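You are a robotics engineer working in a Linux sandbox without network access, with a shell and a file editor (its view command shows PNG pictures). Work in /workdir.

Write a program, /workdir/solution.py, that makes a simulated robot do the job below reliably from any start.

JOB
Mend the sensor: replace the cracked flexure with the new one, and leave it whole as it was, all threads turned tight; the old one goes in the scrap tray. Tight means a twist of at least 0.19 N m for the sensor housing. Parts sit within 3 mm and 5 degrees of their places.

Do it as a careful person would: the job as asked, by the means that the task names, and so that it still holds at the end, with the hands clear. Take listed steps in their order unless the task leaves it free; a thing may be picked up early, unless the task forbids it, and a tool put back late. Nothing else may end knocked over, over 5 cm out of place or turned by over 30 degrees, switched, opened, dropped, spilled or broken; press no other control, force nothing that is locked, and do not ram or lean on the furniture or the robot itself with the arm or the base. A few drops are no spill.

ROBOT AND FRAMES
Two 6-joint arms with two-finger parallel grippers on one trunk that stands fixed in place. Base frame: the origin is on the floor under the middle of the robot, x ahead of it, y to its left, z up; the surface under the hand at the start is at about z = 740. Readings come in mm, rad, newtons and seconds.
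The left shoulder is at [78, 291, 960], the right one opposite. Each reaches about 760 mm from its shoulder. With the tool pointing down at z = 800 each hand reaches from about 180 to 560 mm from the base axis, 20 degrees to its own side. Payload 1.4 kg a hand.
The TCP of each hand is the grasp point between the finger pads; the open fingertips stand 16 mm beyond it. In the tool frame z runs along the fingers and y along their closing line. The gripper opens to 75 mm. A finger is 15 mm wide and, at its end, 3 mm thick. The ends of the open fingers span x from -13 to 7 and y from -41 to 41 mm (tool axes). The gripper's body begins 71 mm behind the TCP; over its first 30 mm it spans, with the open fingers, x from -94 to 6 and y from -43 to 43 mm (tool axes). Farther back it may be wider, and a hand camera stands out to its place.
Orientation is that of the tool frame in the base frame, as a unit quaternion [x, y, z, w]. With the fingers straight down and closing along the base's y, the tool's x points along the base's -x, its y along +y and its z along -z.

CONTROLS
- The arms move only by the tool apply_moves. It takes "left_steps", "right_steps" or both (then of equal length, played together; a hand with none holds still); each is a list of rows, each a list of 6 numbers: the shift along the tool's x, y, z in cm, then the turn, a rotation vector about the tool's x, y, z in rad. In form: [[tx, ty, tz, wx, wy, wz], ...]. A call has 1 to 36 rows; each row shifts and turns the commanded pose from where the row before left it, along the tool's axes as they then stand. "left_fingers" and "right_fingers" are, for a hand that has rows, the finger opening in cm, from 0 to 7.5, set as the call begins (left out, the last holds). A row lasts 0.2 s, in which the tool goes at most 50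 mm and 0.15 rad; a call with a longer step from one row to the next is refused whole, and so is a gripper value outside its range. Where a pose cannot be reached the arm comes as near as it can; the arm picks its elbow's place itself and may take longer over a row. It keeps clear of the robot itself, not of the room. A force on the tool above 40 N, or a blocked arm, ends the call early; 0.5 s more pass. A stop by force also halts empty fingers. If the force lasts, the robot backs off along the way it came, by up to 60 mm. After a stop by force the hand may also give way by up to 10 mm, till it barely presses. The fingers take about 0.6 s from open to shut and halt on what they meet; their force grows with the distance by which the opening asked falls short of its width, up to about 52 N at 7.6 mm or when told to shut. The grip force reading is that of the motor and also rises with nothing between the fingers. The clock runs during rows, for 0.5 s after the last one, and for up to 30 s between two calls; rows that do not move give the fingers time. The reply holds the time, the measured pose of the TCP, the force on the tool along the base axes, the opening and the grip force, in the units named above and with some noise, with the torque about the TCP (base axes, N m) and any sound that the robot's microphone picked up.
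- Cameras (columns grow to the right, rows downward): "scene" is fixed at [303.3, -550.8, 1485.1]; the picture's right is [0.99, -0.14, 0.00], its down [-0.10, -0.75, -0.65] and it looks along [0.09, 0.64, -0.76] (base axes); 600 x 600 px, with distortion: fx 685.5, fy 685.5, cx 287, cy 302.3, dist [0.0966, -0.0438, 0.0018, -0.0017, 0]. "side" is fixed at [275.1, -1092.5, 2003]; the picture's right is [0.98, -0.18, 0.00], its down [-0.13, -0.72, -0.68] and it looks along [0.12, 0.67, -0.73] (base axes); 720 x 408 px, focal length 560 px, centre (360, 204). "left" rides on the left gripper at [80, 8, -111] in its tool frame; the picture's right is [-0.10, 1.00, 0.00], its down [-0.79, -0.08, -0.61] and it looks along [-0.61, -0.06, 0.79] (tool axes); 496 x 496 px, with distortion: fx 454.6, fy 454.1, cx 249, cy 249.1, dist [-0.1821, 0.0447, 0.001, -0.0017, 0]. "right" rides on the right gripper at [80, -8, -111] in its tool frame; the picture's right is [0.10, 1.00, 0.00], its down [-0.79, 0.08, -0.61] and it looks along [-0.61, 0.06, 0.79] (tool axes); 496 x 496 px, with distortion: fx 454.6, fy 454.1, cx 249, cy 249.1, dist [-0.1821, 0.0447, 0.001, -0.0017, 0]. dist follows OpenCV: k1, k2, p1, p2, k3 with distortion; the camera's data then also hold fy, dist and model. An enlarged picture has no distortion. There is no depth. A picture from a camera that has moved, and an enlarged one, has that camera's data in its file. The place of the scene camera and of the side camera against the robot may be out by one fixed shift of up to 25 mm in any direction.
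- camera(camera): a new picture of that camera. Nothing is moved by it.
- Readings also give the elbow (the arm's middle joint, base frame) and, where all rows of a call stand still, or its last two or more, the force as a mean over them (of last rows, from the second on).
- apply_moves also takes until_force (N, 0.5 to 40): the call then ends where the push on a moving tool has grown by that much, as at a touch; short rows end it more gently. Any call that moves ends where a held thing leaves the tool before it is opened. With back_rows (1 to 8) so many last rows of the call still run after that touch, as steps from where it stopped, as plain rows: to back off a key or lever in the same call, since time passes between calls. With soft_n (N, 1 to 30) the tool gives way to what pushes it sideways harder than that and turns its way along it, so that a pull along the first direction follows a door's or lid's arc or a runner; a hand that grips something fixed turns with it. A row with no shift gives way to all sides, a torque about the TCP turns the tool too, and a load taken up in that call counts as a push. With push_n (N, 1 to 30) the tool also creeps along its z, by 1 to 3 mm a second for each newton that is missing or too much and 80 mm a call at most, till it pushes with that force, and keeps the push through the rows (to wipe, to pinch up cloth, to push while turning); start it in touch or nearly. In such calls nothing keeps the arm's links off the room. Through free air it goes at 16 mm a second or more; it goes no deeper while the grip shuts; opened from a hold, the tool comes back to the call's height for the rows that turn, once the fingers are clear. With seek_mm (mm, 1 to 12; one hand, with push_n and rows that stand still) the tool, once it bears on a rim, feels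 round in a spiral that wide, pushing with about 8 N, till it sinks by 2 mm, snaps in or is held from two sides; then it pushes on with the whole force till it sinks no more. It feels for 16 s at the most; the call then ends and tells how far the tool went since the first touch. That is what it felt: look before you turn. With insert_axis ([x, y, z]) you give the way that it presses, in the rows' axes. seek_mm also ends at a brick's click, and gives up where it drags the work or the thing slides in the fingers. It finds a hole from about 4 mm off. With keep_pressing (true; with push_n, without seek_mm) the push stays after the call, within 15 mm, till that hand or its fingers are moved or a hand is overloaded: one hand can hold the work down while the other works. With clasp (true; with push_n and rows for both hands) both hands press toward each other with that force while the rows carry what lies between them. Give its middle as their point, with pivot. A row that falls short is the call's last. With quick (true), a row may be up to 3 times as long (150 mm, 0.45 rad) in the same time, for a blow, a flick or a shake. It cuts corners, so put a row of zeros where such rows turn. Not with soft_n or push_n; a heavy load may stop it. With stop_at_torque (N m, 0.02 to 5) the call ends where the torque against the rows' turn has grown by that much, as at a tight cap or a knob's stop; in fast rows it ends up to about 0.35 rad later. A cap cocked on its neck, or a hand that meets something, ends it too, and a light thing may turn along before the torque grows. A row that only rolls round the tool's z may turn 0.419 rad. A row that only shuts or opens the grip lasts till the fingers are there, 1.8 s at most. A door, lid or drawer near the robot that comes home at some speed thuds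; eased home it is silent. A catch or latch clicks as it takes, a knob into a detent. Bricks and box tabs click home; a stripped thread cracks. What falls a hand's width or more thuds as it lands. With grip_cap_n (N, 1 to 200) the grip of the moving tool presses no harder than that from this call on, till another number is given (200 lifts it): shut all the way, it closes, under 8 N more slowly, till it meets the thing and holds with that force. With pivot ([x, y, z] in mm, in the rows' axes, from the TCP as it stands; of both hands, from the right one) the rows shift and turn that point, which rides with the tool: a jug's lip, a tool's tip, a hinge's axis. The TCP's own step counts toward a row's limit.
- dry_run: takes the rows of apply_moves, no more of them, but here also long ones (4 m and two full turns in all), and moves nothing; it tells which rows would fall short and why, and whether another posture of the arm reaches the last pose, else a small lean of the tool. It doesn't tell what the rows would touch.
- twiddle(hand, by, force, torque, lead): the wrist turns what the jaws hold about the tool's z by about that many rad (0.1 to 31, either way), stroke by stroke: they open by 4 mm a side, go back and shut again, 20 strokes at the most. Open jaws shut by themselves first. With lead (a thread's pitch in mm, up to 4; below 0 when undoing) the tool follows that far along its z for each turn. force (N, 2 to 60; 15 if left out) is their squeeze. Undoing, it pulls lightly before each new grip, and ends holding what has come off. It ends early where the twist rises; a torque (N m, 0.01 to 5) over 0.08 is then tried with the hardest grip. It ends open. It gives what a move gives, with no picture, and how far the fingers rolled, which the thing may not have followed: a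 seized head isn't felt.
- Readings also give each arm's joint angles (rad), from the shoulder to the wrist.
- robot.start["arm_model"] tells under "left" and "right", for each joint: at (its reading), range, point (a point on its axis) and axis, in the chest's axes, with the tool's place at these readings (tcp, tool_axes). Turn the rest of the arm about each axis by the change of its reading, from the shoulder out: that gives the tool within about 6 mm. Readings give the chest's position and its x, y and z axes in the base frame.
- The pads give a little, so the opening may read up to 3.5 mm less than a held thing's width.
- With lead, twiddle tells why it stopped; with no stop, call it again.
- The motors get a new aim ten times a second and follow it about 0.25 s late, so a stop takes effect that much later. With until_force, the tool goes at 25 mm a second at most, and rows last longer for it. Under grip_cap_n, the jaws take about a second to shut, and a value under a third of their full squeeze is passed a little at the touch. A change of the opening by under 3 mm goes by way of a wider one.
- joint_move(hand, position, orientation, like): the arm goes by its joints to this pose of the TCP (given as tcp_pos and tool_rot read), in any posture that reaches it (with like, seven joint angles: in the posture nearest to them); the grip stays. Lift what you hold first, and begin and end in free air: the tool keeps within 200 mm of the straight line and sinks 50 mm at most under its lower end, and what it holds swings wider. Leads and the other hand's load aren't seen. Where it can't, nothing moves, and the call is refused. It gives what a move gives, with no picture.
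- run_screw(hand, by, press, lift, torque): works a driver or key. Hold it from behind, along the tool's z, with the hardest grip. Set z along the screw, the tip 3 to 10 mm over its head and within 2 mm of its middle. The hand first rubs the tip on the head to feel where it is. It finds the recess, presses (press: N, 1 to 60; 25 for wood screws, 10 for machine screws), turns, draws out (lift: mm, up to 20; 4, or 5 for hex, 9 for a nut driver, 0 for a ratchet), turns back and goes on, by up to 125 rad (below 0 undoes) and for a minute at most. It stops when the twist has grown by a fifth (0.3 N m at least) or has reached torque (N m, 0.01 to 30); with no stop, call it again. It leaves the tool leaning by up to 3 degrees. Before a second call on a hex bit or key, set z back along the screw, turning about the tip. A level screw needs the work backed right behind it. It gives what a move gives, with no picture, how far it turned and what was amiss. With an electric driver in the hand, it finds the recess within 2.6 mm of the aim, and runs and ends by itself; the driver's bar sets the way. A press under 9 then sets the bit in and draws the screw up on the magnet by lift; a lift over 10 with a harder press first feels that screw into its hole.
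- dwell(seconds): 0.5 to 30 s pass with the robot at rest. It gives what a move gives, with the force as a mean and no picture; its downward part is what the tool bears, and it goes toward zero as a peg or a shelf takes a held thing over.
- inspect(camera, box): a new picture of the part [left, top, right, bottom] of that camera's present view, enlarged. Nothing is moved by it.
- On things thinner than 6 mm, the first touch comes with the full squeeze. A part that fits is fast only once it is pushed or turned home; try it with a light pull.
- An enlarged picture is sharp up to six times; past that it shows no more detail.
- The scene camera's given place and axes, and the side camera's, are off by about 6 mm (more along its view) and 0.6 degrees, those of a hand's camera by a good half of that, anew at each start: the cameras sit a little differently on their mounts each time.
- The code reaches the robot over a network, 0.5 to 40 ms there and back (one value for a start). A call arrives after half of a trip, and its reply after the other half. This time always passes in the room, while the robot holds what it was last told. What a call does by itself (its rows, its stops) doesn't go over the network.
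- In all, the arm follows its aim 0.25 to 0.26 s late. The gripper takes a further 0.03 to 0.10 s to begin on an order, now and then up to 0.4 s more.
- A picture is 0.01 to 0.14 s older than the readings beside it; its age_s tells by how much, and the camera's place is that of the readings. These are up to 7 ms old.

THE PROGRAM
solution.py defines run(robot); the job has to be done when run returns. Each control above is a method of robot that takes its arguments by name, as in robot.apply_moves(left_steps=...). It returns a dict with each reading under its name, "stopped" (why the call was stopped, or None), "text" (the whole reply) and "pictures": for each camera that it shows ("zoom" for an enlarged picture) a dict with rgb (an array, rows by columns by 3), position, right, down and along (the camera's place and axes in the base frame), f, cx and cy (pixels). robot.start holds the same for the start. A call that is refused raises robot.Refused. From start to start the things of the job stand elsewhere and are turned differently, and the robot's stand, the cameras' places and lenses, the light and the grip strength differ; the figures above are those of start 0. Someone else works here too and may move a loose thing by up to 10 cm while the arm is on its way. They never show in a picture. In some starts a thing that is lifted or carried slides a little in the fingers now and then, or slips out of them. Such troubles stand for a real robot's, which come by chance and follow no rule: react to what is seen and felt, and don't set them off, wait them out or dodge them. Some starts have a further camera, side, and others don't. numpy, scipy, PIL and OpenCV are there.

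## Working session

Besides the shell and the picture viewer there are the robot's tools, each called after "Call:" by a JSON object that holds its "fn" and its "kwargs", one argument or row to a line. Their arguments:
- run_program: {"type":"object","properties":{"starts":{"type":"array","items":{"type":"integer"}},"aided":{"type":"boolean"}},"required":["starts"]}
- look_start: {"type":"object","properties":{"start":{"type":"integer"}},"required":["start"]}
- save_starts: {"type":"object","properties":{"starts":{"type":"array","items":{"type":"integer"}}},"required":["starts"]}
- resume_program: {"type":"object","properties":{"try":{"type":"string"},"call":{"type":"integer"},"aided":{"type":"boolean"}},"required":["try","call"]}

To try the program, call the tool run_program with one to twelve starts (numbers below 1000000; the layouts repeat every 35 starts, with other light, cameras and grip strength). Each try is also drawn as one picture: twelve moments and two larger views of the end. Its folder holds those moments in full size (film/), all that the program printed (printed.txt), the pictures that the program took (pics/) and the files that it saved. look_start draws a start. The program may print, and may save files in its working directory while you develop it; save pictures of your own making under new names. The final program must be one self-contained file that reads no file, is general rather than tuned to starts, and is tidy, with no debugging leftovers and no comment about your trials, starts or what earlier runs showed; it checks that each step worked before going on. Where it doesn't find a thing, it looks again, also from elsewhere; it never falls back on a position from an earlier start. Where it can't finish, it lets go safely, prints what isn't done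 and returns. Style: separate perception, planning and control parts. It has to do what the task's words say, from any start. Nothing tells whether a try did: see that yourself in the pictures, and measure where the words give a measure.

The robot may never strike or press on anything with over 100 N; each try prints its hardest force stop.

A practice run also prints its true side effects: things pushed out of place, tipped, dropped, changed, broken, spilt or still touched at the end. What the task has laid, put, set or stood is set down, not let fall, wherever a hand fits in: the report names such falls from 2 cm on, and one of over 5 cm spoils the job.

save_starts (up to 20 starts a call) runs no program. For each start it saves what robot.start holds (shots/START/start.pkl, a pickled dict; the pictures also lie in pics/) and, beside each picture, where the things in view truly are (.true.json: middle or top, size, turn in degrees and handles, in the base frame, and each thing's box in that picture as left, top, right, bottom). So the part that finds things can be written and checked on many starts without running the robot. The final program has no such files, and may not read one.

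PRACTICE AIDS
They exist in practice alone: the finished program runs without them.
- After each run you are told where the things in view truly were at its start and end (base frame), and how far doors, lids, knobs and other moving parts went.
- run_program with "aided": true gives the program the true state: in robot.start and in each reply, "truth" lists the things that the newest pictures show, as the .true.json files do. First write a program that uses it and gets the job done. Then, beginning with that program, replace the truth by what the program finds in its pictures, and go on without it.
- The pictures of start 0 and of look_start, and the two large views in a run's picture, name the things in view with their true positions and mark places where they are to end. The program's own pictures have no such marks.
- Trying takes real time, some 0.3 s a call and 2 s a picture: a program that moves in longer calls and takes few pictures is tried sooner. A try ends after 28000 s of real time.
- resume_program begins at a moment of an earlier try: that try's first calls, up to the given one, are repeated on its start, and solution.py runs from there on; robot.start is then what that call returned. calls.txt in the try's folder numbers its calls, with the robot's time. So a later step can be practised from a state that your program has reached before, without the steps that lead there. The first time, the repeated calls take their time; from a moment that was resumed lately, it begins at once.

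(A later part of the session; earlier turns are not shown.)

View /tmp/m.png

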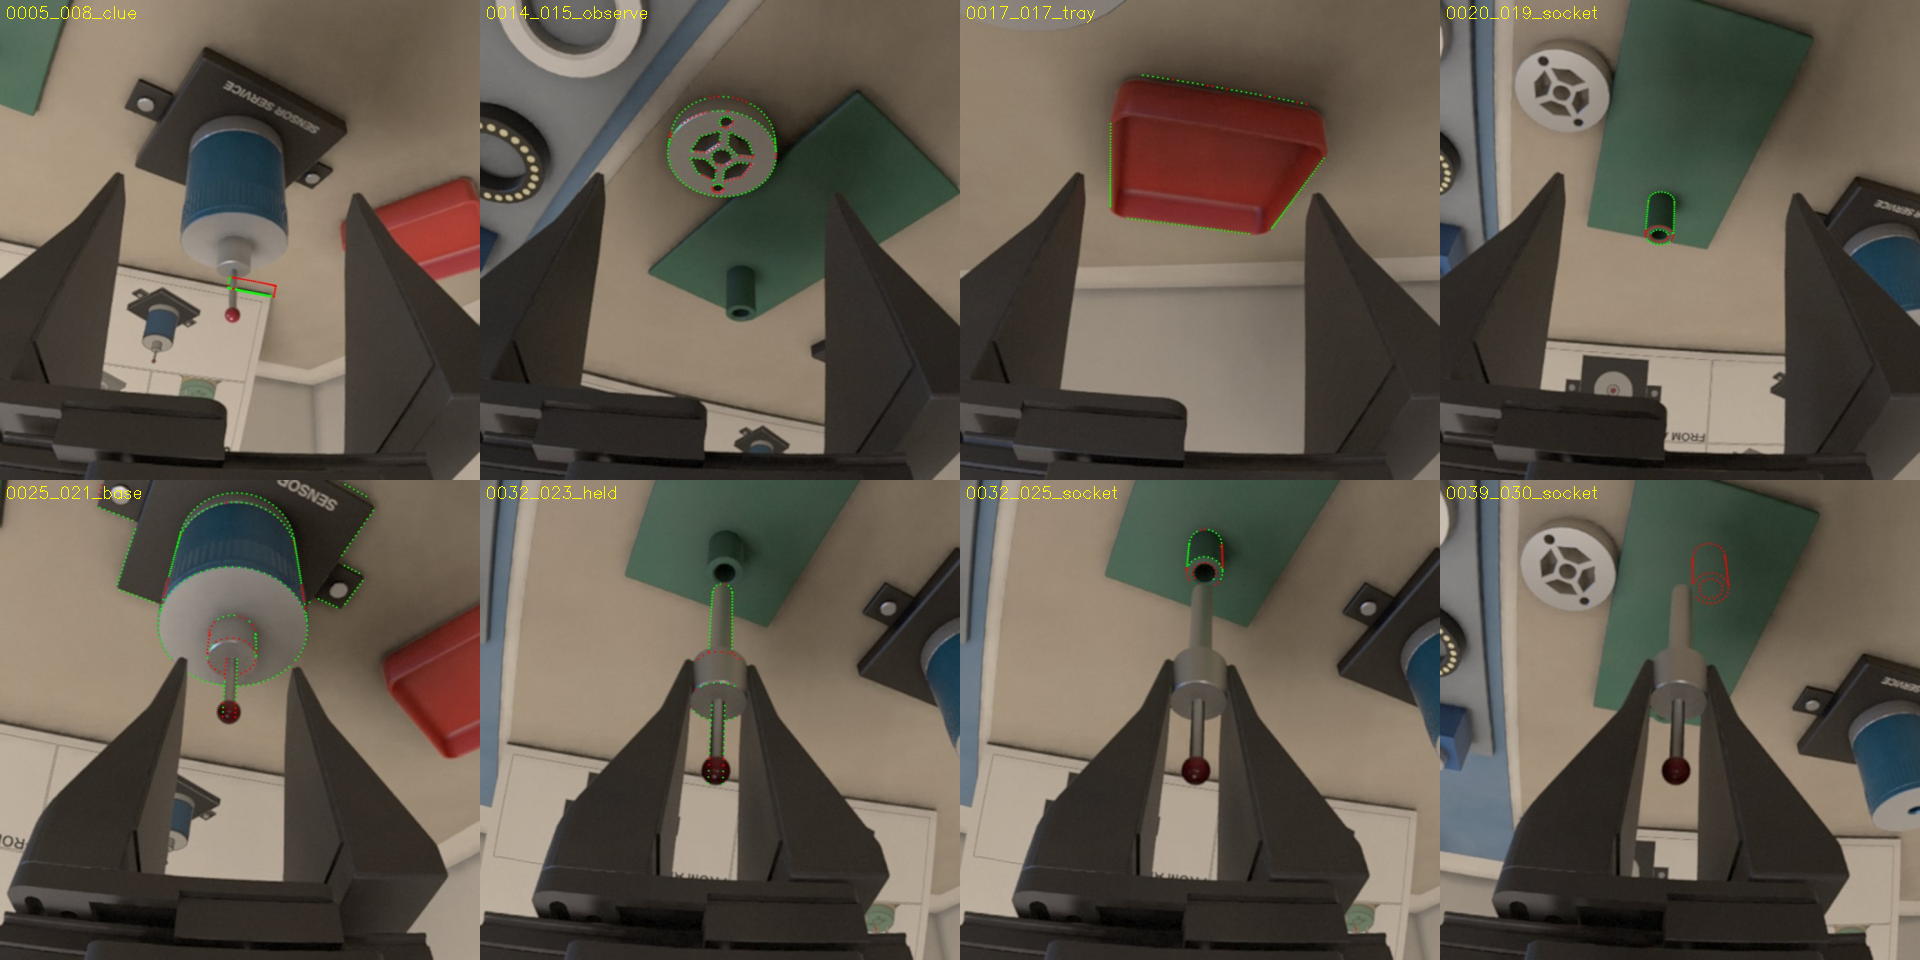

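```bash
cd /workdir && wc -l src/* && cat b.sh && cat src/a_geometry.py src/b_parts.py
```

```text
  272 src/a_geometry.py
  109 src/b_parts.py
  406 src/c_vision.py
  181 src/d_control.py
  251 src/e_planning.py
  233 src/f_scout.py
  380 src/g_job.py
   66 src/z_debug.py
 1898 total
#!/bin/bash
# ./b.sh [state.pkl]  : development build;  ./b.sh final : tidy build
cd /workdir
if [ "$1" = final ]; then cat src/[a-y]_*.py | grep -v '#D$' | sed 's/  #F$//' > solution.py
else cat src/[a-z]_*.py | grep -v '#F$' > solution.py; [ -n "$1" ] && echo "RESUME = '/workdir/$1'" >> solution.py; fi
python -m py_compile solution.py && wc -l solution.py; python -m pyflakes solution.py 2>/dev/null | head
"""Mend the force sensor: take it apart, swap the flexure, put it together again.

Lengths are in mm, angles in rad, poses are 4 x 4 matrices. The work frame is the
robot's base frame, pinned to the sensor's base plate as the hand cameras see it.
"""
import copy
import itertools

import cv2
import numpy as np
from scipy.spatial.transform import Rotation


class Trouble(Exception):
    """A step did not work."""


class Moved(Trouble):
    """A thing is not where the plan took it to be."""


# ======================================================================== geometry

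UP = np.array([0.0, 0.0, 1.0])
MIDDLE = np.array([400.0, 0.0, 800.0])  # of the space that the hands work in


def rot(w):
    return Rotation.from_rotvec(w).as_matrix()


def rotvec(R):
    return Rotation.from_matrix(R).as_rotvec()


def pose(p=(0, 0, 0), R=np.eye(3)):
    T = np.eye(4)
    T[:3, :3], T[:3, 3] = R, p
    return T


def upright(p, yaw=0.0):
    return pose(p, rot(yaw * UP))


def inv(T):
    return pose(-T[:3, :3].T @ T[:3, 3], T[:3, :3].T)


def apply(T, points):
    return np.asarray(points, float) @ T[:3, :3].T + T[:3, 3]


def unit(v):
    return v / np.maximum(np.linalg.norm(v, axis=-1, keepdims=True), 1e-12)


def norm(v):
    return float(np.linalg.norm(v))


def wrap(angle, period=2 * np.pi):
    return (angle + period / 2) % period - period / 2


def yaw_of(T):
    return np.arctan2(-T[..., 0, 1], T[..., 1, 1])


def lean_of(T):
    return np.arccos(np.clip(T[2, 2], -1, 1))


def apart(A, B):
    """Level distance between two poses."""
    return norm(A[:2, 3] - B[:2, 3])


def raised(T, dz):
    return pose(dz * UP) @ T


def at_height(T, z):
    return raised(T, z - T[2, 3])


def backed(T, distance):
    """The tool pose T, drawn back along the fingers."""
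    return T @ pose(-distance * UP)


def spun(T, angle):
    """T, turned about its own z."""
    return T @ upright((0, 0, 0), angle)


def offset(A, B):
    """Shift and turn that lead from pose A to pose B, in the work frame's axes."""
    return np.r_[B[:3, 3] - A[:3, 3], rotvec(B[:3, :3] @ A[:3, :3].T)]


def displaced(T, d):
    T = np.array(T, float)
    T[..., :3, 3] += d[..., :3]
    T[..., :3, :3] = rot(d[..., 3:]) @ T[..., :3, :3]
    return T


def line(A, B, pace, turn=0.12):
    """Poses along the straight way from A to B, at most pace mm and turn rad apart."""
    way = offset(A, B)
    count = int(max(1, np.ceil(norm(way[:3]) / pace), np.ceil(norm(way[3:]) / turn)))
    return [displaced(A, way * k / count) for k in range(1, count + 1)]


def tool_pose(p, yaw, pitch=0.0):
    """Fingers down, closing line level; pitch leans the fingertips away from the camera."""
    return pose(p, rot(yaw * UP) @ rot([0, -pitch, 0]) @ np.diag([-1.0, 1.0, -1.0]))


def circle(radius, count):
    a = (np.arange(count) + 0.5) * 2 * np.pi / count
    return radius * np.c_[np.cos(a), np.sin(a), 0 * a]


def slab(start, way, low, high):
    way = np.where(np.abs(way) < 1e-9, 1e-9, way)
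    a, b = (low - start) / way, (high - start) / way
    return np.minimum(a, b), np.maximum(a, b)


def across(points, out, eye):
    """Normals of a level edge that are square to the line of sight; out is its normal in the level."""
    N = unit(np.cross(np.cross(UP, out), points - eye))
    return N * np.sign((N * out).sum(1))[:, None]


class Box:
    """A flat block with rounded edges."""

    def __init__(self, low, high, bevel=0.0):
        self.low, self.high, self.bevel = np.array(low, float), np.array(high, float), bevel
        self.top = self.high[2]

    def beside(self, points):
        """Level distance of points from the solid, below zero within its outline."""
        x, y = (np.maximum(self.low[k] - points[..., k], points[..., k] - self.high[k]) for k in (0, 1))
        return np.hypot(np.maximum(x, 0), np.maximum(y, 0)) + np.minimum(np.maximum(x, y), 0)

    def entry(self, eye, ways, grow=0.0):
        """Where each ray eye + t * way enters the solid (inf if it misses)."""
        a, b = slab(eye, ways, self.low - grow, self.high + grow)
        return np.where(a.max(1) < b.min(1), a.max(1), np.inf)

    def outline(self, eye, step=2.5):
        """Points and outward normals of the outline as seen from eye."""
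        low, high, points, normals = self.low + self.bevel, self.high - self.bevel, [], []
        for k, sign in itertools.product((0, 1), (-1, 1)):
            along = np.arange(self.low[1 - k] + 2, self.high[1 - k] - 1.99, step)
            P = np.zeros((len(along), 3))
            P[:, 1 - k], P[:, k] = along, high[k] if sign > 0 else low[k]
            P[:, 2] = low[2] if (eye[k] - P[0, k]) * sign > 0 else high[2]
            N = across(P, np.tile(sign * np.eye(3)[k], (len(P), 1)), eye)
            points.append(P + self.bevel * N)
            normals.append(N)
        return np.vstack(points), np.vstack(normals)


class Cylinder:
    """An upright cylinder."""

    def __init__(self, radius, low, high, xy=(0, 0)):
        self.radius, self.low, self.high, self.xy = radius, low, high, np.array(xy, float)
        self.top = high

    def shifted(self, dz):
        return Cylinder(self.radius, self.low + dz, self.high + dz, self.xy)

    def hull(self, grow=0.0):
        rim = circle(self.radius + grow, 16)
        return np.vstack([rim + [*self.xy, self.low - grow], rim + [*self.xy, self.high + grow]])

    def beside(self, points):
        return np.hypot(points[..., 0] - self.xy[0], points[..., 1] - self.xy[1]) - self.radius

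    def entry(self, eye, ways, grow=0.0):
        o = eye[:2] - self.xy
        A, B = np.maximum((ways[:, :2] ** 2).sum(1), 1e-12), ways[:, :2] @ o
        D = B * B - A * (o @ o - (self.radius + grow) ** 2)
        root = np.sqrt(np.maximum(D, 0))
        a, b = slab(eye[2], ways[:, 2], self.low - grow, self.high + grow)
        a, b = np.maximum(a, (-B - root) / A), np.minimum(b, (root - B) / A)
        return np.where((D > 0) & (a < b), a, np.inf)

    def sides(self, eye, step=2.0):
        """Points and outward normals of the two straight outlines."""
        o = eye[:2] - self.xy
        z = np.arange(self.low + 1, self.high - 0.99, step) if norm(o) > 1.05 * self.radius else np.zeros(0)
        half = np.arccos(min(1.0, self.radius / max(norm(o), 1e-9)))
        a = np.repeat(np.arctan2(o[1], o[0]) + np.array([-half, half]), len(z))
        N = np.c_[np.cos(a), np.sin(a), 0 * a]
        return N * self.radius + np.c_[np.tile(self.xy, (len(a), 1)), np.tile(z, 2)], N


def in_sight(points, eye, solids, grow=0.0, reach=1.0):
    """Which points no solid hides; with reach=inf, which have none behind them either."""
    free = np.ones(len(points), bool)
    for solid in solids:
        free &= solid.entry(eye, points - eye, grow) >= reach
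    return free


class Chain:
    """Kinematics of one arm."""

    def __init__(self, start, side):
        model = start["arm_model"][side]
        chest = pose(start["chest position"], np.array(start["chest axes"]).T)
        self.used = [k for k, axis in enumerate(model["axis"]) if norm(axis) > 0.5]
        self.at, self.limits = np.array(model["at"])[self.used], np.array(model["range"])[self.used]
        self.points = apply(chest, np.array(model["point"])[self.used])
        self.axes = unit(np.array(model["axis"])[self.used] @ chest[:3, :3].T)
        self.tool = chest @ pose(model["tcp"], rot(rotvec(np.array(model["tool_axes"]).T)))
        self.sense, self.shoulder = np.sign(self.axes[0, 2]), self.points[0]

    def forward(self, q):
        """Tool axes, tool place and Jacobian for each row of joint angles."""
        R, shift, axes, points = np.tile(np.eye(3), (len(q), 1, 1)), np.zeros((len(q), 3)), [], []
        for k in range(6):
            axes.append(R @ self.axes[k])
            points.append(R @ self.points[k] + shift)
            R = R @ rot((q[:, k] - self.at[k])[:, None] * self.axes[k])
            shift = points[-1] - R @ self.points[k]
        p, axes, points = R @ self.tool[:3, 3] + shift, np.stack(axes, 1), np.stack(points, 1)
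        jacobian = np.concatenate([np.cross(axes, p[:, None] - points), axes], 2).transpose(0, 2, 1)
        return R @ self.tool[:3, :3], p, jacobian

    def bearing(self, points):
        way = points - self.shoulder
        return np.arctan2(way[..., 1], way[..., 0])

    def inverse(self, poses, near=None):
        """Joint angles for each pose, and how far they miss it."""
        if near is None:
            bearing = self.bearing(poses[:, :3, 3])
            q = np.tile([0, 0.7, 1.3, 1.1, 1.57, 0], (len(poses), 1))
            q[:, 0], q[:, 5] = self.sense * bearing, self.sense * wrap(bearing - yaw_of(poses))
        else:
            q = near.copy()
        weight = np.array([1, 1, 1, 200, 200, 200.0])
        for _ in range(9 if near is None else 4):
            R, p, J = self.forward(q)
            turn = rotvec(poses[:, :3, :3] @ R.transpose(0, 2, 1))
            miss, J = np.c_[poses[:, :3, 3] - p, turn] * weight, J * weight[:, None]
            Jt = J.transpose(0, 2, 1)
            step = np.linalg.solve(Jt @ J + 30 * np.eye(6), Jt @ miss[..., None])[..., 0]
            q += step / np.maximum(1, np.abs(step).max(1, keepdims=True) / 0.4)
            q[:, 2] = np.maximum(q[:, 2], 0.3)
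        return q, np.linalg.norm(miss, axis=1)

    def margin(self, q):
        """Distance of the nearest joint from its limit, or of the elbow from nearly straight."""
        low = np.where(np.arange(6) == 2, 0.4, self.limits[:, 0])
        return np.minimum(q - low, self.limits[:, 1] - q).min(1)

    def sensitivity(self, q):
        """How offsets of the joints, of the tool and of the arm's foot displace the tool."""
        R, p, J = self.forward(q)
        tool, foot = np.zeros((len(q), 6, 6)), np.tile(np.eye(6), (len(q), 1, 1))
        tool[:, :3, :3] = tool[:, 3:, 3:] = R
        foot[:, :3, 3:] = np.cross(np.eye(3), p[:, None] - MIDDLE).transpose(0, 2, 1)
        return np.concatenate([J, tool, foot], 2)


# =========================================================================== things

TABLE = 740.0
PIN_SPACING = 19.4
PIN_TOP = 76.0
THREAD_LENGTH, LEAD = 4.6, 1.5 / (2 * np.pi)  # LEAD: the housing's rise for each rad


def round_mark(radius, z, xy=(0, 0)):
    """Points and outward normals of a level circle."""
    out = circle(1.0, int(np.clip(radius * 3, 14, 80)))
    return out * radius + [*xy, z], out


def polygon_mark(corners, z, step=1.8):
    """Points and outward normals of a level polygon whose corners go round to the left."""
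    corners, points, normals = np.c_[corners, np.full(len(corners), z)], [], []
    for a, b in zip(corners, np.roll(corners, -1, 0)):
        count = max(1, int(norm(b - a) / step))
        points.append(a + (np.arange(count)[:, None] + 0.5) / count * (b - a))
        normals.append(np.tile(unit(np.cross(b - a, UP)), (count, 1)))
    return np.vstack(points), np.vstack(normals)


def joined(marks):
    return np.vstack([m[0] for m in marks]), np.vstack([m[1] for m in marks])


def rectangle(x, y, centre=(0, 0)):
    return np.array([(x, y), (-x, y), (-x, -y), (x, -y)]) + centre


class Part:
    """A part of the sensor, with its origin in the middle of its underside.

    seat is its height over the table when fitted, body the cylinder that the fingers take,
    tip how high over the origin the fingertips end, marks the edges on the body's top.
    """

    def __init__(self, name, seat, colour, body, marks, tip=2.5, more=(), pinned=False):
        self.name, self.seat, self.colour, self.body, self.tip, self.pinned = name, seat, colour, body, tip, pinned
        self.solids, self.marks = [body, *more], marks
        self.height = max(solid.high for solid in self.solids)


def ring(name, seat, colour, height, bore, pattern=()):
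    holes = [round_mark(2.8, height, (0, side * PIN_SPACING)) for side in (-1, 1)]
    marks = [round_mark(bore, height), *holes, *(polygon_mark(corners, height) for corners in pattern)]
    return Part(name, seat, colour, Cylinder(24.95, 0, height), marks, pinned=True)


WINDOW = np.array([(7.3, 1.9), (14.6, 1.9), (10.6, 10.6), (1.9, 14.6), (1.9, 7.3)])
WINDOWS = [WINDOW @ rot(k * np.pi / 2 * UP)[:2, :2] for k in range(4)]
GAUGES = [rectangle(2, 3, centre) for centre in rectangle(10.5, 5)]

OLD = ring("cracked flexure", 32, "warm", 12, 4.6, WINDOWS)
NEW = ring("new flexure", 32, "plain", 12, 4.6, WINDOWS)
SPACER = ring("brass spacer", 44, "warm", 10, 14.3)
GAUGE = ring("gauge board", 54, "green", 12, 7.2, GAUGES)
CLAMP = ring("pressure ring", 66, "plain", 10, 14.3)
HOUSING = Part("housing", 24, "blue", Cylinder(29, 0, 58.3), [round_mark(5.9, 58.3)], tip=33)
STYLUS = Part("stylus", 36, "red", Cylinder(9, 46.5, 60.5), [], tip=49.5,
              more=[Cylinder(4, 0, 46.5), Cylinder(2, 60.5, 91)])
BALL = np.array([0, 0, 87.0])
AS_FOUND = [OLD, SPACER, GAUGE, CLAMP, HOUSING, STYLUS]
MENDED = [NEW, SPACER, GAUGE, CLAMP, HOUSING, STYLUS]

# The base's frame lies on the table, with y through its two tabs and its two pins.
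PLATE = [Box((-50, -50, 0), (50, 50, 11.8), 0.9), Box((-11.85, 45, 0), (11.85, 72.65, 3.7), 0.6),
         Box((-11.85, -72.65, 0), (11.85, -45, 3.7), 0.6)]
PLATE_OUTLINE = [(50, -50), (50, 50), (12, 50), (12, 72.5), (-12, 72.5), (-12, 50),
                 (-50, 50), (-50, -50), (-12, -50), (-12, -72.5), (12, -72.5), (12, -50)]
COLLAR = Cylinder(29, 12, 24)
CORE = [Cylinder(25.3, 24, 31.8), *(Cylinder(2, 32, PIN_TOP - 2, (0, side * PIN_SPACING)) for side in (-1, 1))]

TRAY_FLOOR, TRAY_WALL = 4.0, 25.0
TRAY = [Box((-55, -55, 0), (55, 55, TRAY_FLOOR)),
        Box((-55, -55, 0), (-51, 55, TRAY_WALL)), Box((51, -55, 0), (55, 55, TRAY_WALL)),
        Box((-55, -55, 0), (55, -51, TRAY_WALL)), Box((-55, 51, 0), (55, 55, TRAY_WALL))]
SPARES = Box((-85, -45, 0), (85, 45, 6))
SOCKET, SOCKET_BORE, SOCKET_OFFSET = Cylinder(8.5, 0, 30), 5.4, 45.0


def stacked(parts, origin):
    """The solids and marks of parts that sit as in the sensor, measured from the height origin."""
    if HOUSING in parts:
        parts = parts[parts.index(HOUSING):]
    solids = [solid.shifted(part.seat - origin) for part in parts for solid in part.solids]
    marks = [(P + (part.seat - origin) * UP, out) for part in parts for P, out in part.marks]
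    return solids, marks


class Pile:
    """One part, or several on top of each other. T is the pose of the lowest (None if it is lost),
    depth how far the pile must rise to come free of what it sits in.
    """

    def __init__(self, parts, T, depth=0.0):
        self.parts, self.T, self.depth, self.foot = list(parts), T, depth, parts[0]
        self.solids, self.marks = stacked(self.parts, self.foot.seat)
        self.height = max(solid.high for solid in self.solids)
        self.width = 2 * self.foot.body.radius
        self.opening = min(75.0, self.width + 16)
        self.name = " + ".join(part.name for part in parts)

    def hull(self, grow=0.0):
        return np.vstack([solid.hull(grow) for solid in self.solids])
```

```bash
cd /workdir && cat src/c_vision.py
```

```text
# ====================================================================== perception

class View:
    """A picture with its lens; place is the camera's pose in the work frame."""

    def __init__(self, picture):
        self.rgb = np.asarray(picture["rgb"])
        self.size = np.array(self.rgb.shape[1::-1])
        axes = np.array([picture["right"], picture["down"], picture["along"]], float).T
        self.place = pose(picture["position"], rot(rotvec(axes)))
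        self.focal = np.array([picture["f"], picture.get("fy", picture["f"])], float)
        self.centre = np.array([picture["cx"], picture["cy"]], float) - 0.5
        self.dist = np.array(picture.get("dist", [0] * 5), float)
        self.image = cv2.GaussianBlur(np.sqrt(self.rgb.astype(np.float32) / 255), (0, 0), 0.7)
        self.blocked = np.zeros(self.rgb.shape[:2], np.uint8)

    def pixels(self, Q):
        """Pixels of points in the camera's frame."""
        depth = np.maximum(Q[..., 2], 1e-3)
        x, y = Q[..., 0] / depth, Q[..., 1] / depth
        r = np.minimum(x * x + y * y, 1.2)
        k1, k2, p1, p2, k3 = self.dist
        gain = 1 + r * (k1 + r * (k2 + r * k3))
        bent = [x * gain + 2 * p1 * x * y + p2 * (r + 2 * x * x), y * gain + p1 * (r + 2 * y * y) + 2 * p2 * x * y]
        return np.clip(np.stack(bent, -1) * self.focal + self.centre, -2e4, 2e4)

    def project(self, points):
        """Pixels of points in the work frame."""
        return self.pixels(apply(inv(self.place), points))

    def shows(self, uv):
        """Which pixels lie in the picture and are not blocked."""
        inside = (uv > 3).all(-1) & (uv < self.size - 4).all(-1)
        ij = np.clip(np.round(uv), 0, self.size - 1).astype(int)
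        return inside & (self.blocked[ij[..., 1], ij[..., 0]] == 0)

    def block(self, points):
        """Rule out the part of the picture that a convex body with these corners covers."""
        cv2.fillConvexPoly(self.blocked, cv2.convexHull(self.project(points).astype(np.int32)), 1)

    def without(self, bodies):
        """The same view with these bodies blocked too, as far as they lie ahead of the camera."""
        view = copy.copy(self)
        view.blocked = self.blocked.copy()
        for points in bodies:
            if apply(inv(self.place), points)[:, 2].min() > 20:
                view.block(points)
        return view

    def aim_at(self, z):
        """The point at height z in the middle of the picture's upper half."""
        way = self.place[:3, :3] @ [0, -0.15, 1]
        return self.place[:3, 3] + way * (z - self.place[2, 3]) / min(way[2], -0.5)

    def sample(self, uv):
        uv = uv.astype(np.float32)
        return cv2.remap(self.image, uv[..., 0], uv[..., 1], cv2.INTER_LINEAR, borderMode=cv2.BORDER_REPLICATE)

    def from_above(self, centre, half, step):
        """The level through centre, redrawn as seen from above: its points, their colours, which are seen."""
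        ticks = np.arange(-(half // step), half // step + 1) * step
        points = np.stack(np.meshgrid(ticks, ticks, [0], indexing="ij"), -1)[:, :, 0] + np.asarray(centre, float)
        uv = self.project(points)
        return points, self.sample(uv), self.shows(uv)

    def edge_near(self, uv, normals, polarity, reach):
        """Distance along each normal to the best edge, and that edge's contrast."""
        count = int(np.ceil(reach * 2)) + 3
        steps = np.arange(-count, count + 1) * 0.5
        grid, along = uv[:, None] + steps[None, :, None] * normals[:, None], normals[:, None, ::-1] * [-1, 1]
        profile = sum(self.sample(grid + a * along) for a in (-1.5, 0, 1.5)) / 3
        slope, steps = profile[:, 2:] - profile[:, :-2], steps[1:-1]
        size = np.where(slope.sum(2) * polarity[:, None] < 0, 0, np.linalg.norm(slope, axis=2) / np.sqrt(3))
        peak = np.zeros(size.shape, bool)
        peak[:, 1:-1] = (size[:, 1:-1] >= size[:, :-2]) & (size[:, 1:-1] > size[:, 2:])
        best = np.argmax(peak * size * np.exp(-(steps / reach) ** 2), 1).clip(1, len(steps) - 2)
        rows = np.arange(len(best))
        a, b, c = size[rows, best - 1], size[rows, best], size[rows, best + 1]
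        between = np.clip(0.25 * (a - c) / np.minimum(a - 2 * b + c, -1e-9), -0.5, 0.5)
        return steps[best] + between, b * peak[rows, best]


# ---- edge models: each maps the eye, in the model's frame, to edge points, their outward
# normals and their polarity (1: brighter outside, 0: either)

def edge_set(groups):
    """Join groups of (points, normals, polarity, which of them count)."""
    return (np.vstack([P[keep] for P, _, _, keep in groups]), np.vstack([N[keep] for _, N, _, keep in groups]),
            np.concatenate([np.full(int(keep.sum()), float(sign)) for _, _, sign, keep in groups]))


def round_model(solids, marks=(), screens=(), boxes=()):
    """Cylinders with marks on them; screens hide edges, boxes are dark against the table."""
    rims = {}
    for solid in solids:
        for z in (solid.high - 0.2, solid.low + 0.2) if solid.radius > 3 else ():
            rims.setdefault((round(solid.radius / 2 - 0.1), round(z)), round_mark(solid.radius - 0.15, z, solid.xy))
    level, out = joined([*rims.values(), *marks])

    def model(eye):
        P, N = joined([(level, across(level, out, eye)), *(solid.sides(eye) for solid in solids)])
        groups = [(P, N, 0, in_sight(P, eye, solids, -0.45) & in_sight(P, eye, screens, 0.5))]
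        for box in boxes:
            P, N = box.outline(eye)
            others = [*solids, *screens, *(b for b in boxes if b is not box)]
            groups.append((P, N, 1, in_sight(P, eye, others, 1.5, np.inf)))
        return edge_set(groups)
    return model


def base_model(tower, unsure=()):
    """The base with the parts on it; the unsure ones only hide what lies behind them."""
    sure = [part for part in tower if part not in unsure]
    screens = [Cylinder(solid.radius + 1, solid.low, solid.high + 6) for solid in stacked(list(unsure), 0)[0]]
    solids, marks = stacked(sure, 0) if HOUSING not in unsure else ([], [])
    return round_model([COLLAR, *([] if HOUSING in tower else CORE), *solids], marks, screens, PLATE)


FINGER_EDGES = [((3.9, 0, 16), (-3.5, 0, 16), 5, (0, -1, 0)), ((-6.2, 0, 14.8), (-20.9, 0, -2.4), 16, (0, -1, 0)),
                ((6, 3.27, 12.9), (6, 7.3, -9.2), 12, (0, 1, 0)), ((5.6, 0.8, 16.2), (5.8, 1.8, 16.4), 3, (0, 0, 1))]
FINGER_HULLS = [[(7, -0.5, 17.5), (-6, -0.5, 17.5), (7, 3.6, 17.5), (7, 9, -13), (7, -0.5, -13), (-31, -0.5, -13)],
                [(7, 8.5, -11), (7, -0.5, -11), (-29, -0.5, -11), (7, 33, -62), (7, -0.5, -62), (-72, -0.5, -62)]]
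PALM = [(x, y, z) for x in (-90, 8) for y in (-50, 50) for z in (-62, -70)]


def on_finger(points, gap, side):
    return (np.asarray(points, float) + [0, gap / 2, 0]) * [1, side, 1]


def finger_model(gap):
    def model(eye):
        groups = []
        for side, (a, b, count, out) in itertools.product((-1, 1), FINGER_EDGES):
            P = on_finger(np.linspace(a, b, count), gap, side)
            N = unit(np.cross(P[-1] - P[0], P - eye))
            groups.append((P, N * np.sign(N @ (np.array(out) * [1, side, 1]))[:, None], 1, np.ones(count, bool)))
        return edge_set(groups)
    return model


def block_gripper(view, tool, gap):
    for side, hull in itertools.product((-1, 1), FINGER_HULLS):
        view.block(apply(tool, on_finger(hull, gap, side)))
    view.block(apply(tool, PALM))


# ---- fitting a model to a picture

def spread(*deviations):
    return np.diag(np.square(deviations))


class Fit:
    """Pose T of a model in the work frame, found by drawing its edges onto the picture's.

    The guess holds with the covariance doubt (three shifts, three turns about the point pivot,
    in the model's axes). share tells how many of the edges in view were found.
    """

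    def __init__(self, view, model, guess, doubt, reaches, pivot=(0, 0, 0), start=np.zeros(6)):
        pivot, prior, camera = np.array(pivot, float), np.linalg.inv(doubt), inv(view.place)
        self.T, self.share, self.count, self.cov = self.stepped(guess, start, pivot), 0.0, 0, doubt
        slack = max(0.8, 0.33 * view.focal[0] / max(50.0, norm(apply(camera @ guess, pivot))))
        for reach in np.array(reaches) * slack / 0.8:
            P, uv, normals, polarity = self.edges(view, model)
            if len(P) < 12:
                return
            shift, contrast = view.edge_near(uv, normals, polarity, reach)
            found, trust = uv + shift[:, None] * normals, np.clip((contrast - 0.004) / 0.016, 0, 1)
            for scale in np.maximum(reach * np.array([0.5, 0.4, 0.3]), 0.6 * slack):
                local = camera @ self.T
                Q = apply(local, P)
                uv = view.pixels(Q)
                miss = ((found - uv) * normals).sum(1)
                G = ((view.pixels(Q + 0.01 * local[:3, :3].T[:, None]) - uv) * normals).sum(2).T / 0.01
                J, weight = np.c_[G, np.cross(P - pivot, G)], trust / (1 + (miss / scale) ** 2) ** 2 / scale ** 2
                drift = inv(guess) @ self.T
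                H = J.T @ (J * weight[:, None]) + prior
                pull = prior @ np.r_[apply(drift, pivot) - pivot, rotvec(drift[:3, :3])]
                self.T = self.stepped(self.T, np.linalg.solve(H, J.T @ (weight * miss) - pull), pivot)
        good = (np.abs(((found - view.project(apply(self.T, P))) * normals).sum(1)) < slack) & (trust > 0.15)
        self.share, self.count, self.cov = good.mean(), int(good.sum()), np.linalg.inv(H)
        self.points, self.good = P, good  #D

    @staticmethod
    def stepped(T, step, pivot):
        return T @ pose(step[:3] + pivot, rot(step[3:])) @ pose(-pivot)

    def holds(self, share, count):
        return self.share >= share and self.count >= count

    @property
    def merit(self):
        return self.count * self.share ** 2

    def edges(self, view, model):
        local = inv(view.place) @ self.T
        P, N, polarity = model(inv(local)[:3, 3])
        Q, M = apply(local, P), N @ local[:3, :3].T
        uv = view.pixels(Q)
        normals = unit(view.pixels(Q + 0.1 * unit(np.cross(M, Q))) - uv)[:, ::-1] * [1, -1]
        normals *= np.sign(((view.pixels(Q + 0.1 * M) - uv) * normals).sum(1))[:, None]
        seen = view.shows(uv) & (Q[:, 2] > 10)
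        return P[seen], uv[seen], normals[seen], polarity[seen]


NARROW, WIDE = (4, 3, 2, 1.5, 1.5), (14, 10, 7, 5, 3, 2, 1.5, 1.5)


def best_of(fits):
    return max(fits, key=lambda fit: fit.merit, default=None)


def best_fit(view, model, guess, doubt, pivot=(0, 0, 0), tries=8, enough=0.85):
    """Fit from the guess and from poses scattered round it, until one explains the picture well."""
    rng = np.random.default_rng(0)
    best = best_of([Fit(view, model, guess, doubt, reaches, pivot) for reaches in (NARROW, WIDE)])
    for _ in range(tries):
        if best.share > enough:
            break
        start = 0.7 * rng.multivariate_normal(np.zeros(6), doubt)
        best = best_of([best, Fit(view, model, guess, doubt, WIDE[1:], pivot, start)])
    return best


def fit_mount(view, mount, gap):
    """The tool as its own camera sees it, from the outline of the open fingers."""
    doubt, tool = spread(4, 4, 4, 0.003, 0.003, 0.003), view.place @ inv(mount)
    return best_of([Fit(view, finger_model(gap), tool, doubt, WIDE[2:], mount[:3, 3], np.r_[shift, 0, 0, 0])
                    for shift in itertools.product((-5, 0, 5), (-4, 0, 4), (-4, 4))])


# ---- colours

def hues(colours):
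    """log(red / green) and log(blue / green)."""
    level = np.log(colours ** 2 + 0.008)
    return level[..., 0] - level[..., 1], level[..., 2] - level[..., 1]


def coloured(colours, name):
    red, blue = hues(colours)
    kinds = {"red": red > 0.65, "blue": (red < -0.2) & (blue > 0.1), "green": (red < -0.12) & (blue <= 0.1),
             "warm": (red > 0.12) & (red <= 0.65) & (blue < -0.38)}
    return kinds[name] if name in kinds else ~np.any(list(kinds.values()), 0)


def colour_share(view, points, name):
    uv = view.project(points)
    uv = uv[view.shows(uv)]
    return coloured(view.sample(uv[None])[0], name).mean() if len(uv) > 3 else np.nan


def colours_match(view, pile, T):
    """Whether each part of the pile shows its colour, were the pile at T."""
    eye = apply(inv(T), view.place[:3, 3])
    for part in pile.parts:
        body = part.body.shifted(part.seat - pile.foot.seat)
        if part is STYLUS:
            points = circle(1.5, 8) + BALL + (part.seat - pile.foot.seat) * UP
        else:
            points = np.vstack([circle(body.radius, 60) + (body.low + body.high) / 2 * UP,
                                circle(body.radius - 2.5, 40 * part.pinned) + body.high * UP])
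            points = points[in_sight(points, eye, pile.solids, -0.45)]
        if colour_share(view, apply(T, points), part.colour) < 0.35:
            return False
    return True


# ---- finding things from a rough idea of where they are

def peaks(score, count, spacing):
    """Indices of the highest, well separated values in a stack of maps."""
    top, found = score.max(0), []
    for _ in range(count):
        i, j = np.unravel_index(np.argmax(top), top.shape)
        found.append((int(np.argmax(score[:, i, j])), i, j, top[i, j]))
        top[max(0, i - spacing):i + spacing, max(0, j - spacing):j + spacing] = -np.inf
    return found


def match_outline(view, mark, centre, half, yaws=(0.0,), step=1.0, count=4):
    """Places and yaws near centre at which the picture has edges like the level outline mark."""
    P, out = mark
    pad, bins = int(np.abs(P[:, :2]).max() * 1.42 / step) + 2, 12
    points, colours, seen = view.from_above(centre + P[0, 2] * UP, half + pad * step, step)
    slopes = np.stack([cv2.Sobel(colours, cv2.CV_32F, k, 1 - k) for k in (0, 1)], -1) / 8
    slopes = np.take_along_axis(slopes, np.linalg.norm(slopes, axis=3).argmax(2)[..., None, None], 2)[:, :, 0]
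    size, angle = np.linalg.norm(slopes, axis=2), np.arctan2(slopes[..., 1], slopes[..., 0])
    size = size / (size + 0.012) * cv2.erode(seen.astype(np.uint8), np.ones((3, 3)))
    maps = [cv2.GaussianBlur((size * np.cos(2 * (angle - k * np.pi / bins))).astype(np.float32), (0, 0), 0.6)
            for k in range(bins)]
    maps = [(m + cv2.dilate(m, np.ones((3, 3)))) / 2 for m in maps]
    width = len(points) - 2 * pad
    score = np.zeros((len(yaws), width, width), np.float32)
    for k, yaw in enumerate(yaws):
        cells = np.round(P @ rot(yaw * UP).T / step).astype(int) + pad
        kinds = np.round((np.arctan2(out[:, 1], out[:, 0]) + yaw) * bins / np.pi).astype(int) % bins
        for (i, j, _), kind in zip(cells, kinds):
            score[k] += maps[kind][i:i + width, j:j + width]
    return [(upright([*points[i + pad, j + pad, :2], centre[2]], yaws[k]), value / len(P))
            for k, i, j, value in peaks(score, count, int(6 / step) + 1) if value / len(P) > 0.08]


def match_patch(view, colour, size, z, centre, half, step=3.0):
    """Pose on the table of a rectangle of this colour near centre, and how well it matches."""
    points, colours, seen = view.from_above([*centre[:2], z], half + max(size), step)
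    votes = np.where(coloured(colours, colour), 1, -1).astype(np.float32) * seen
    ticks = np.arange(-int(norm(size) / step) - 5, int(norm(size) / step) + 6) * step
    cells = np.stack(np.meshgrid(ticks, ticks, indexing="ij"), -1)
    yaws, score = np.arange(0, np.pi / 2 if size[0] == size[1] else np.pi, np.pi / 36), []
    for yaw in yaws:
        excess = (np.abs(cells @ rot(yaw * UP)[:2, :2]) - size).max(-1)
        kernel = np.where(excess < 0, 1, np.where(excess < 15, -1, 0)).astype(np.float32)
        score.append(cv2.filter2D(votes, -1, kernel / np.abs(kernel).sum(), borderType=cv2.BORDER_CONSTANT))
    k, i, j, value = peaks(np.array(score), 1, 1)[0]
    return upright([*points[i, j, :2], TABLE], yaws[k]), value


def find_base(view, tower, yaws, unsure=()):
    """The sensor's base anywhere in the picture, though the camera's place is only roughly known."""
    points, colours, seen = view.from_above([*view.aim_at(TABLE)[:2], TABLE + 12], 380, 4.0)
    if not seen.any():
        return None
    light = colours.mean(2)
    dark = cv2.blur(((light < 0.8 * np.median(light[seen])) & seen).astype(np.float32), (25, 25))
    around = cv2.blur(((light < 0.8 * np.median(light[seen])) & seen).astype(np.float32), (45, 45))
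    model, fits = base_model(tower, unsure), []
    for _, i, j, _ in peaks((dark - around)[None], 3, 20):
        found = [match for dz in (-14, 0, 14) for match in match_outline(
            view, polygon_mark(PLATE_OUTLINE, 8, 4), slid(view, points[i, j], TABLE + dz), 56, yaws, 2.0, 1)]
        for T, _ in sorted(found, key=lambda match: -match[1])[:2]:
            fits.append(best_fit(view, model, T, spread(6, 6, 10, 0.06, 0.06, 0.06), tries=5))
        if fits and best_of(fits).share > 0.8 and best_of(fits).count > 150:
            break
    return best_of(fits)


def slid(view, point, z):
    """The point at height z on the same line of sight."""
    eye = view.place[:3, 3]
    return eye + (point - eye) * (z - eye[2]) / (point[2] - eye[2])


def fit_pile(view, pile, T, doubt, screens=(), tries=6):
    """Refine the pose T of a pile; the fit counts for nothing if the colours are wrong."""
    body = pile.foot.body
    fit = best_fit(view, round_model(pile.solids, pile.marks, screens), T, doubt, (body.low + body.high) / 2 * UP, tries)
    if not colours_match(view, pile, fit.T):
        fit.share = 0.0
    return fit


def find_pile(view, pile, centre, half, lean=0.03, screens=(), yaw=0.0):
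    """A pile that stands within half of centre, its yaw given as near to yaw as its symmetry lets."""
    top = pile.parts[-1]
    face, rise = top.body, top.seat - pile.foot.seat
    rim = round_mark(face.radius - 0.2, face.high + rise)
    pattern = joined([rim, *((P + rise * UP, out) for P, out in top.marks)])
    yaws = yaw + np.arange(-12, 12) * np.pi / 24 if top.pinned else (yaw,)
    fits, doubt = [], spread(4, 4, 5, lean, lean, 0.1)
    for rough, _ in match_outline(view, rim if top.pinned else pattern, centre, half, count=3 if half < 60 else 8):
        for T, _ in match_outline(view, pattern, rough[:3, 3], 3, yaws, count=1):
            if colours_match(view, pile, T):
                turns = (0, wrap(yaw_of(T) + np.pi / 2 - yaw, np.pi) + yaw - yaw_of(T)) if top.pinned else (0,)
                fits += [fit_pile(view, pile, spun(T, turn), doubt, screens, 2) for turn in turns]
        if fits and best_of(fits).share > 0.85:
            break
    return best_of(fits)


def find_socket(view, centre, half, screens=()):
    """The socket on the spares board, within half of centre."""
    marks = [round_mark(SOCKET_BORE, SOCKET.high)]
    pattern, model = joined([round_mark(SOCKET.radius, SOCKET.high), *marks]), round_model([SOCKET], marks, screens)
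    guesses = [pose(centre), *(T for T, _ in match_outline(view, pattern, centre, half, count=3))]
    return best_of([best_fit(view, model, T, spread(3, 3, 3, 0.008, 0.008, 0.01), SOCKET.high * UP, tries=2)
                    for T in guesses])


def fit_tray(view, T):
    """Refine the tray's pose by its outline against the table."""
    box = Box((-55, -55, 0), (55, 55, TRAY_WALL), 1.0)

    def model(eye):
        P, N = box.outline(eye)
        return edge_set([(P, N, 0, np.abs(P[:, :2]).min(1) < 44)])
    fit = best_fit(view, model, T, spread(5, 5, 3, 0.015, 0.015, 0.08), tries=5)
    if not colour_share(view, apply(fit.T, circle(42, 40) + TRAY_FLOOR * UP), "red") > 0.6:
        fit.share = 0.0
    return fit


def bare_table(view, centre, half, step):
    """Which cells of a grid round centre the picture shows as plain, empty table."""
    _, colours, seen = view.from_above(centre, half, step)
    colours = cv2.GaussianBlur(colours, (0, 0), 0.6)
    (red, blue), light = hues(colours), np.log(colours.mean(2) + 1e-3)
    beige = seen & (red > 0.02) & (red < 0.4) & (blue < -0.08) & (blue > -0.42)
    if beige.sum() < 100:
        return beige & False
    alike = np.hypot(red - np.median(red[beige]), blue - np.median(blue[beige])) < 0.1
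    smooth = cv2.morphologyEx(light, cv2.MORPH_GRADIENT, np.ones((3, 3))) < 0.08
    return seen & alike & smooth & (light > np.median(light[beige]) - 0.3)
```

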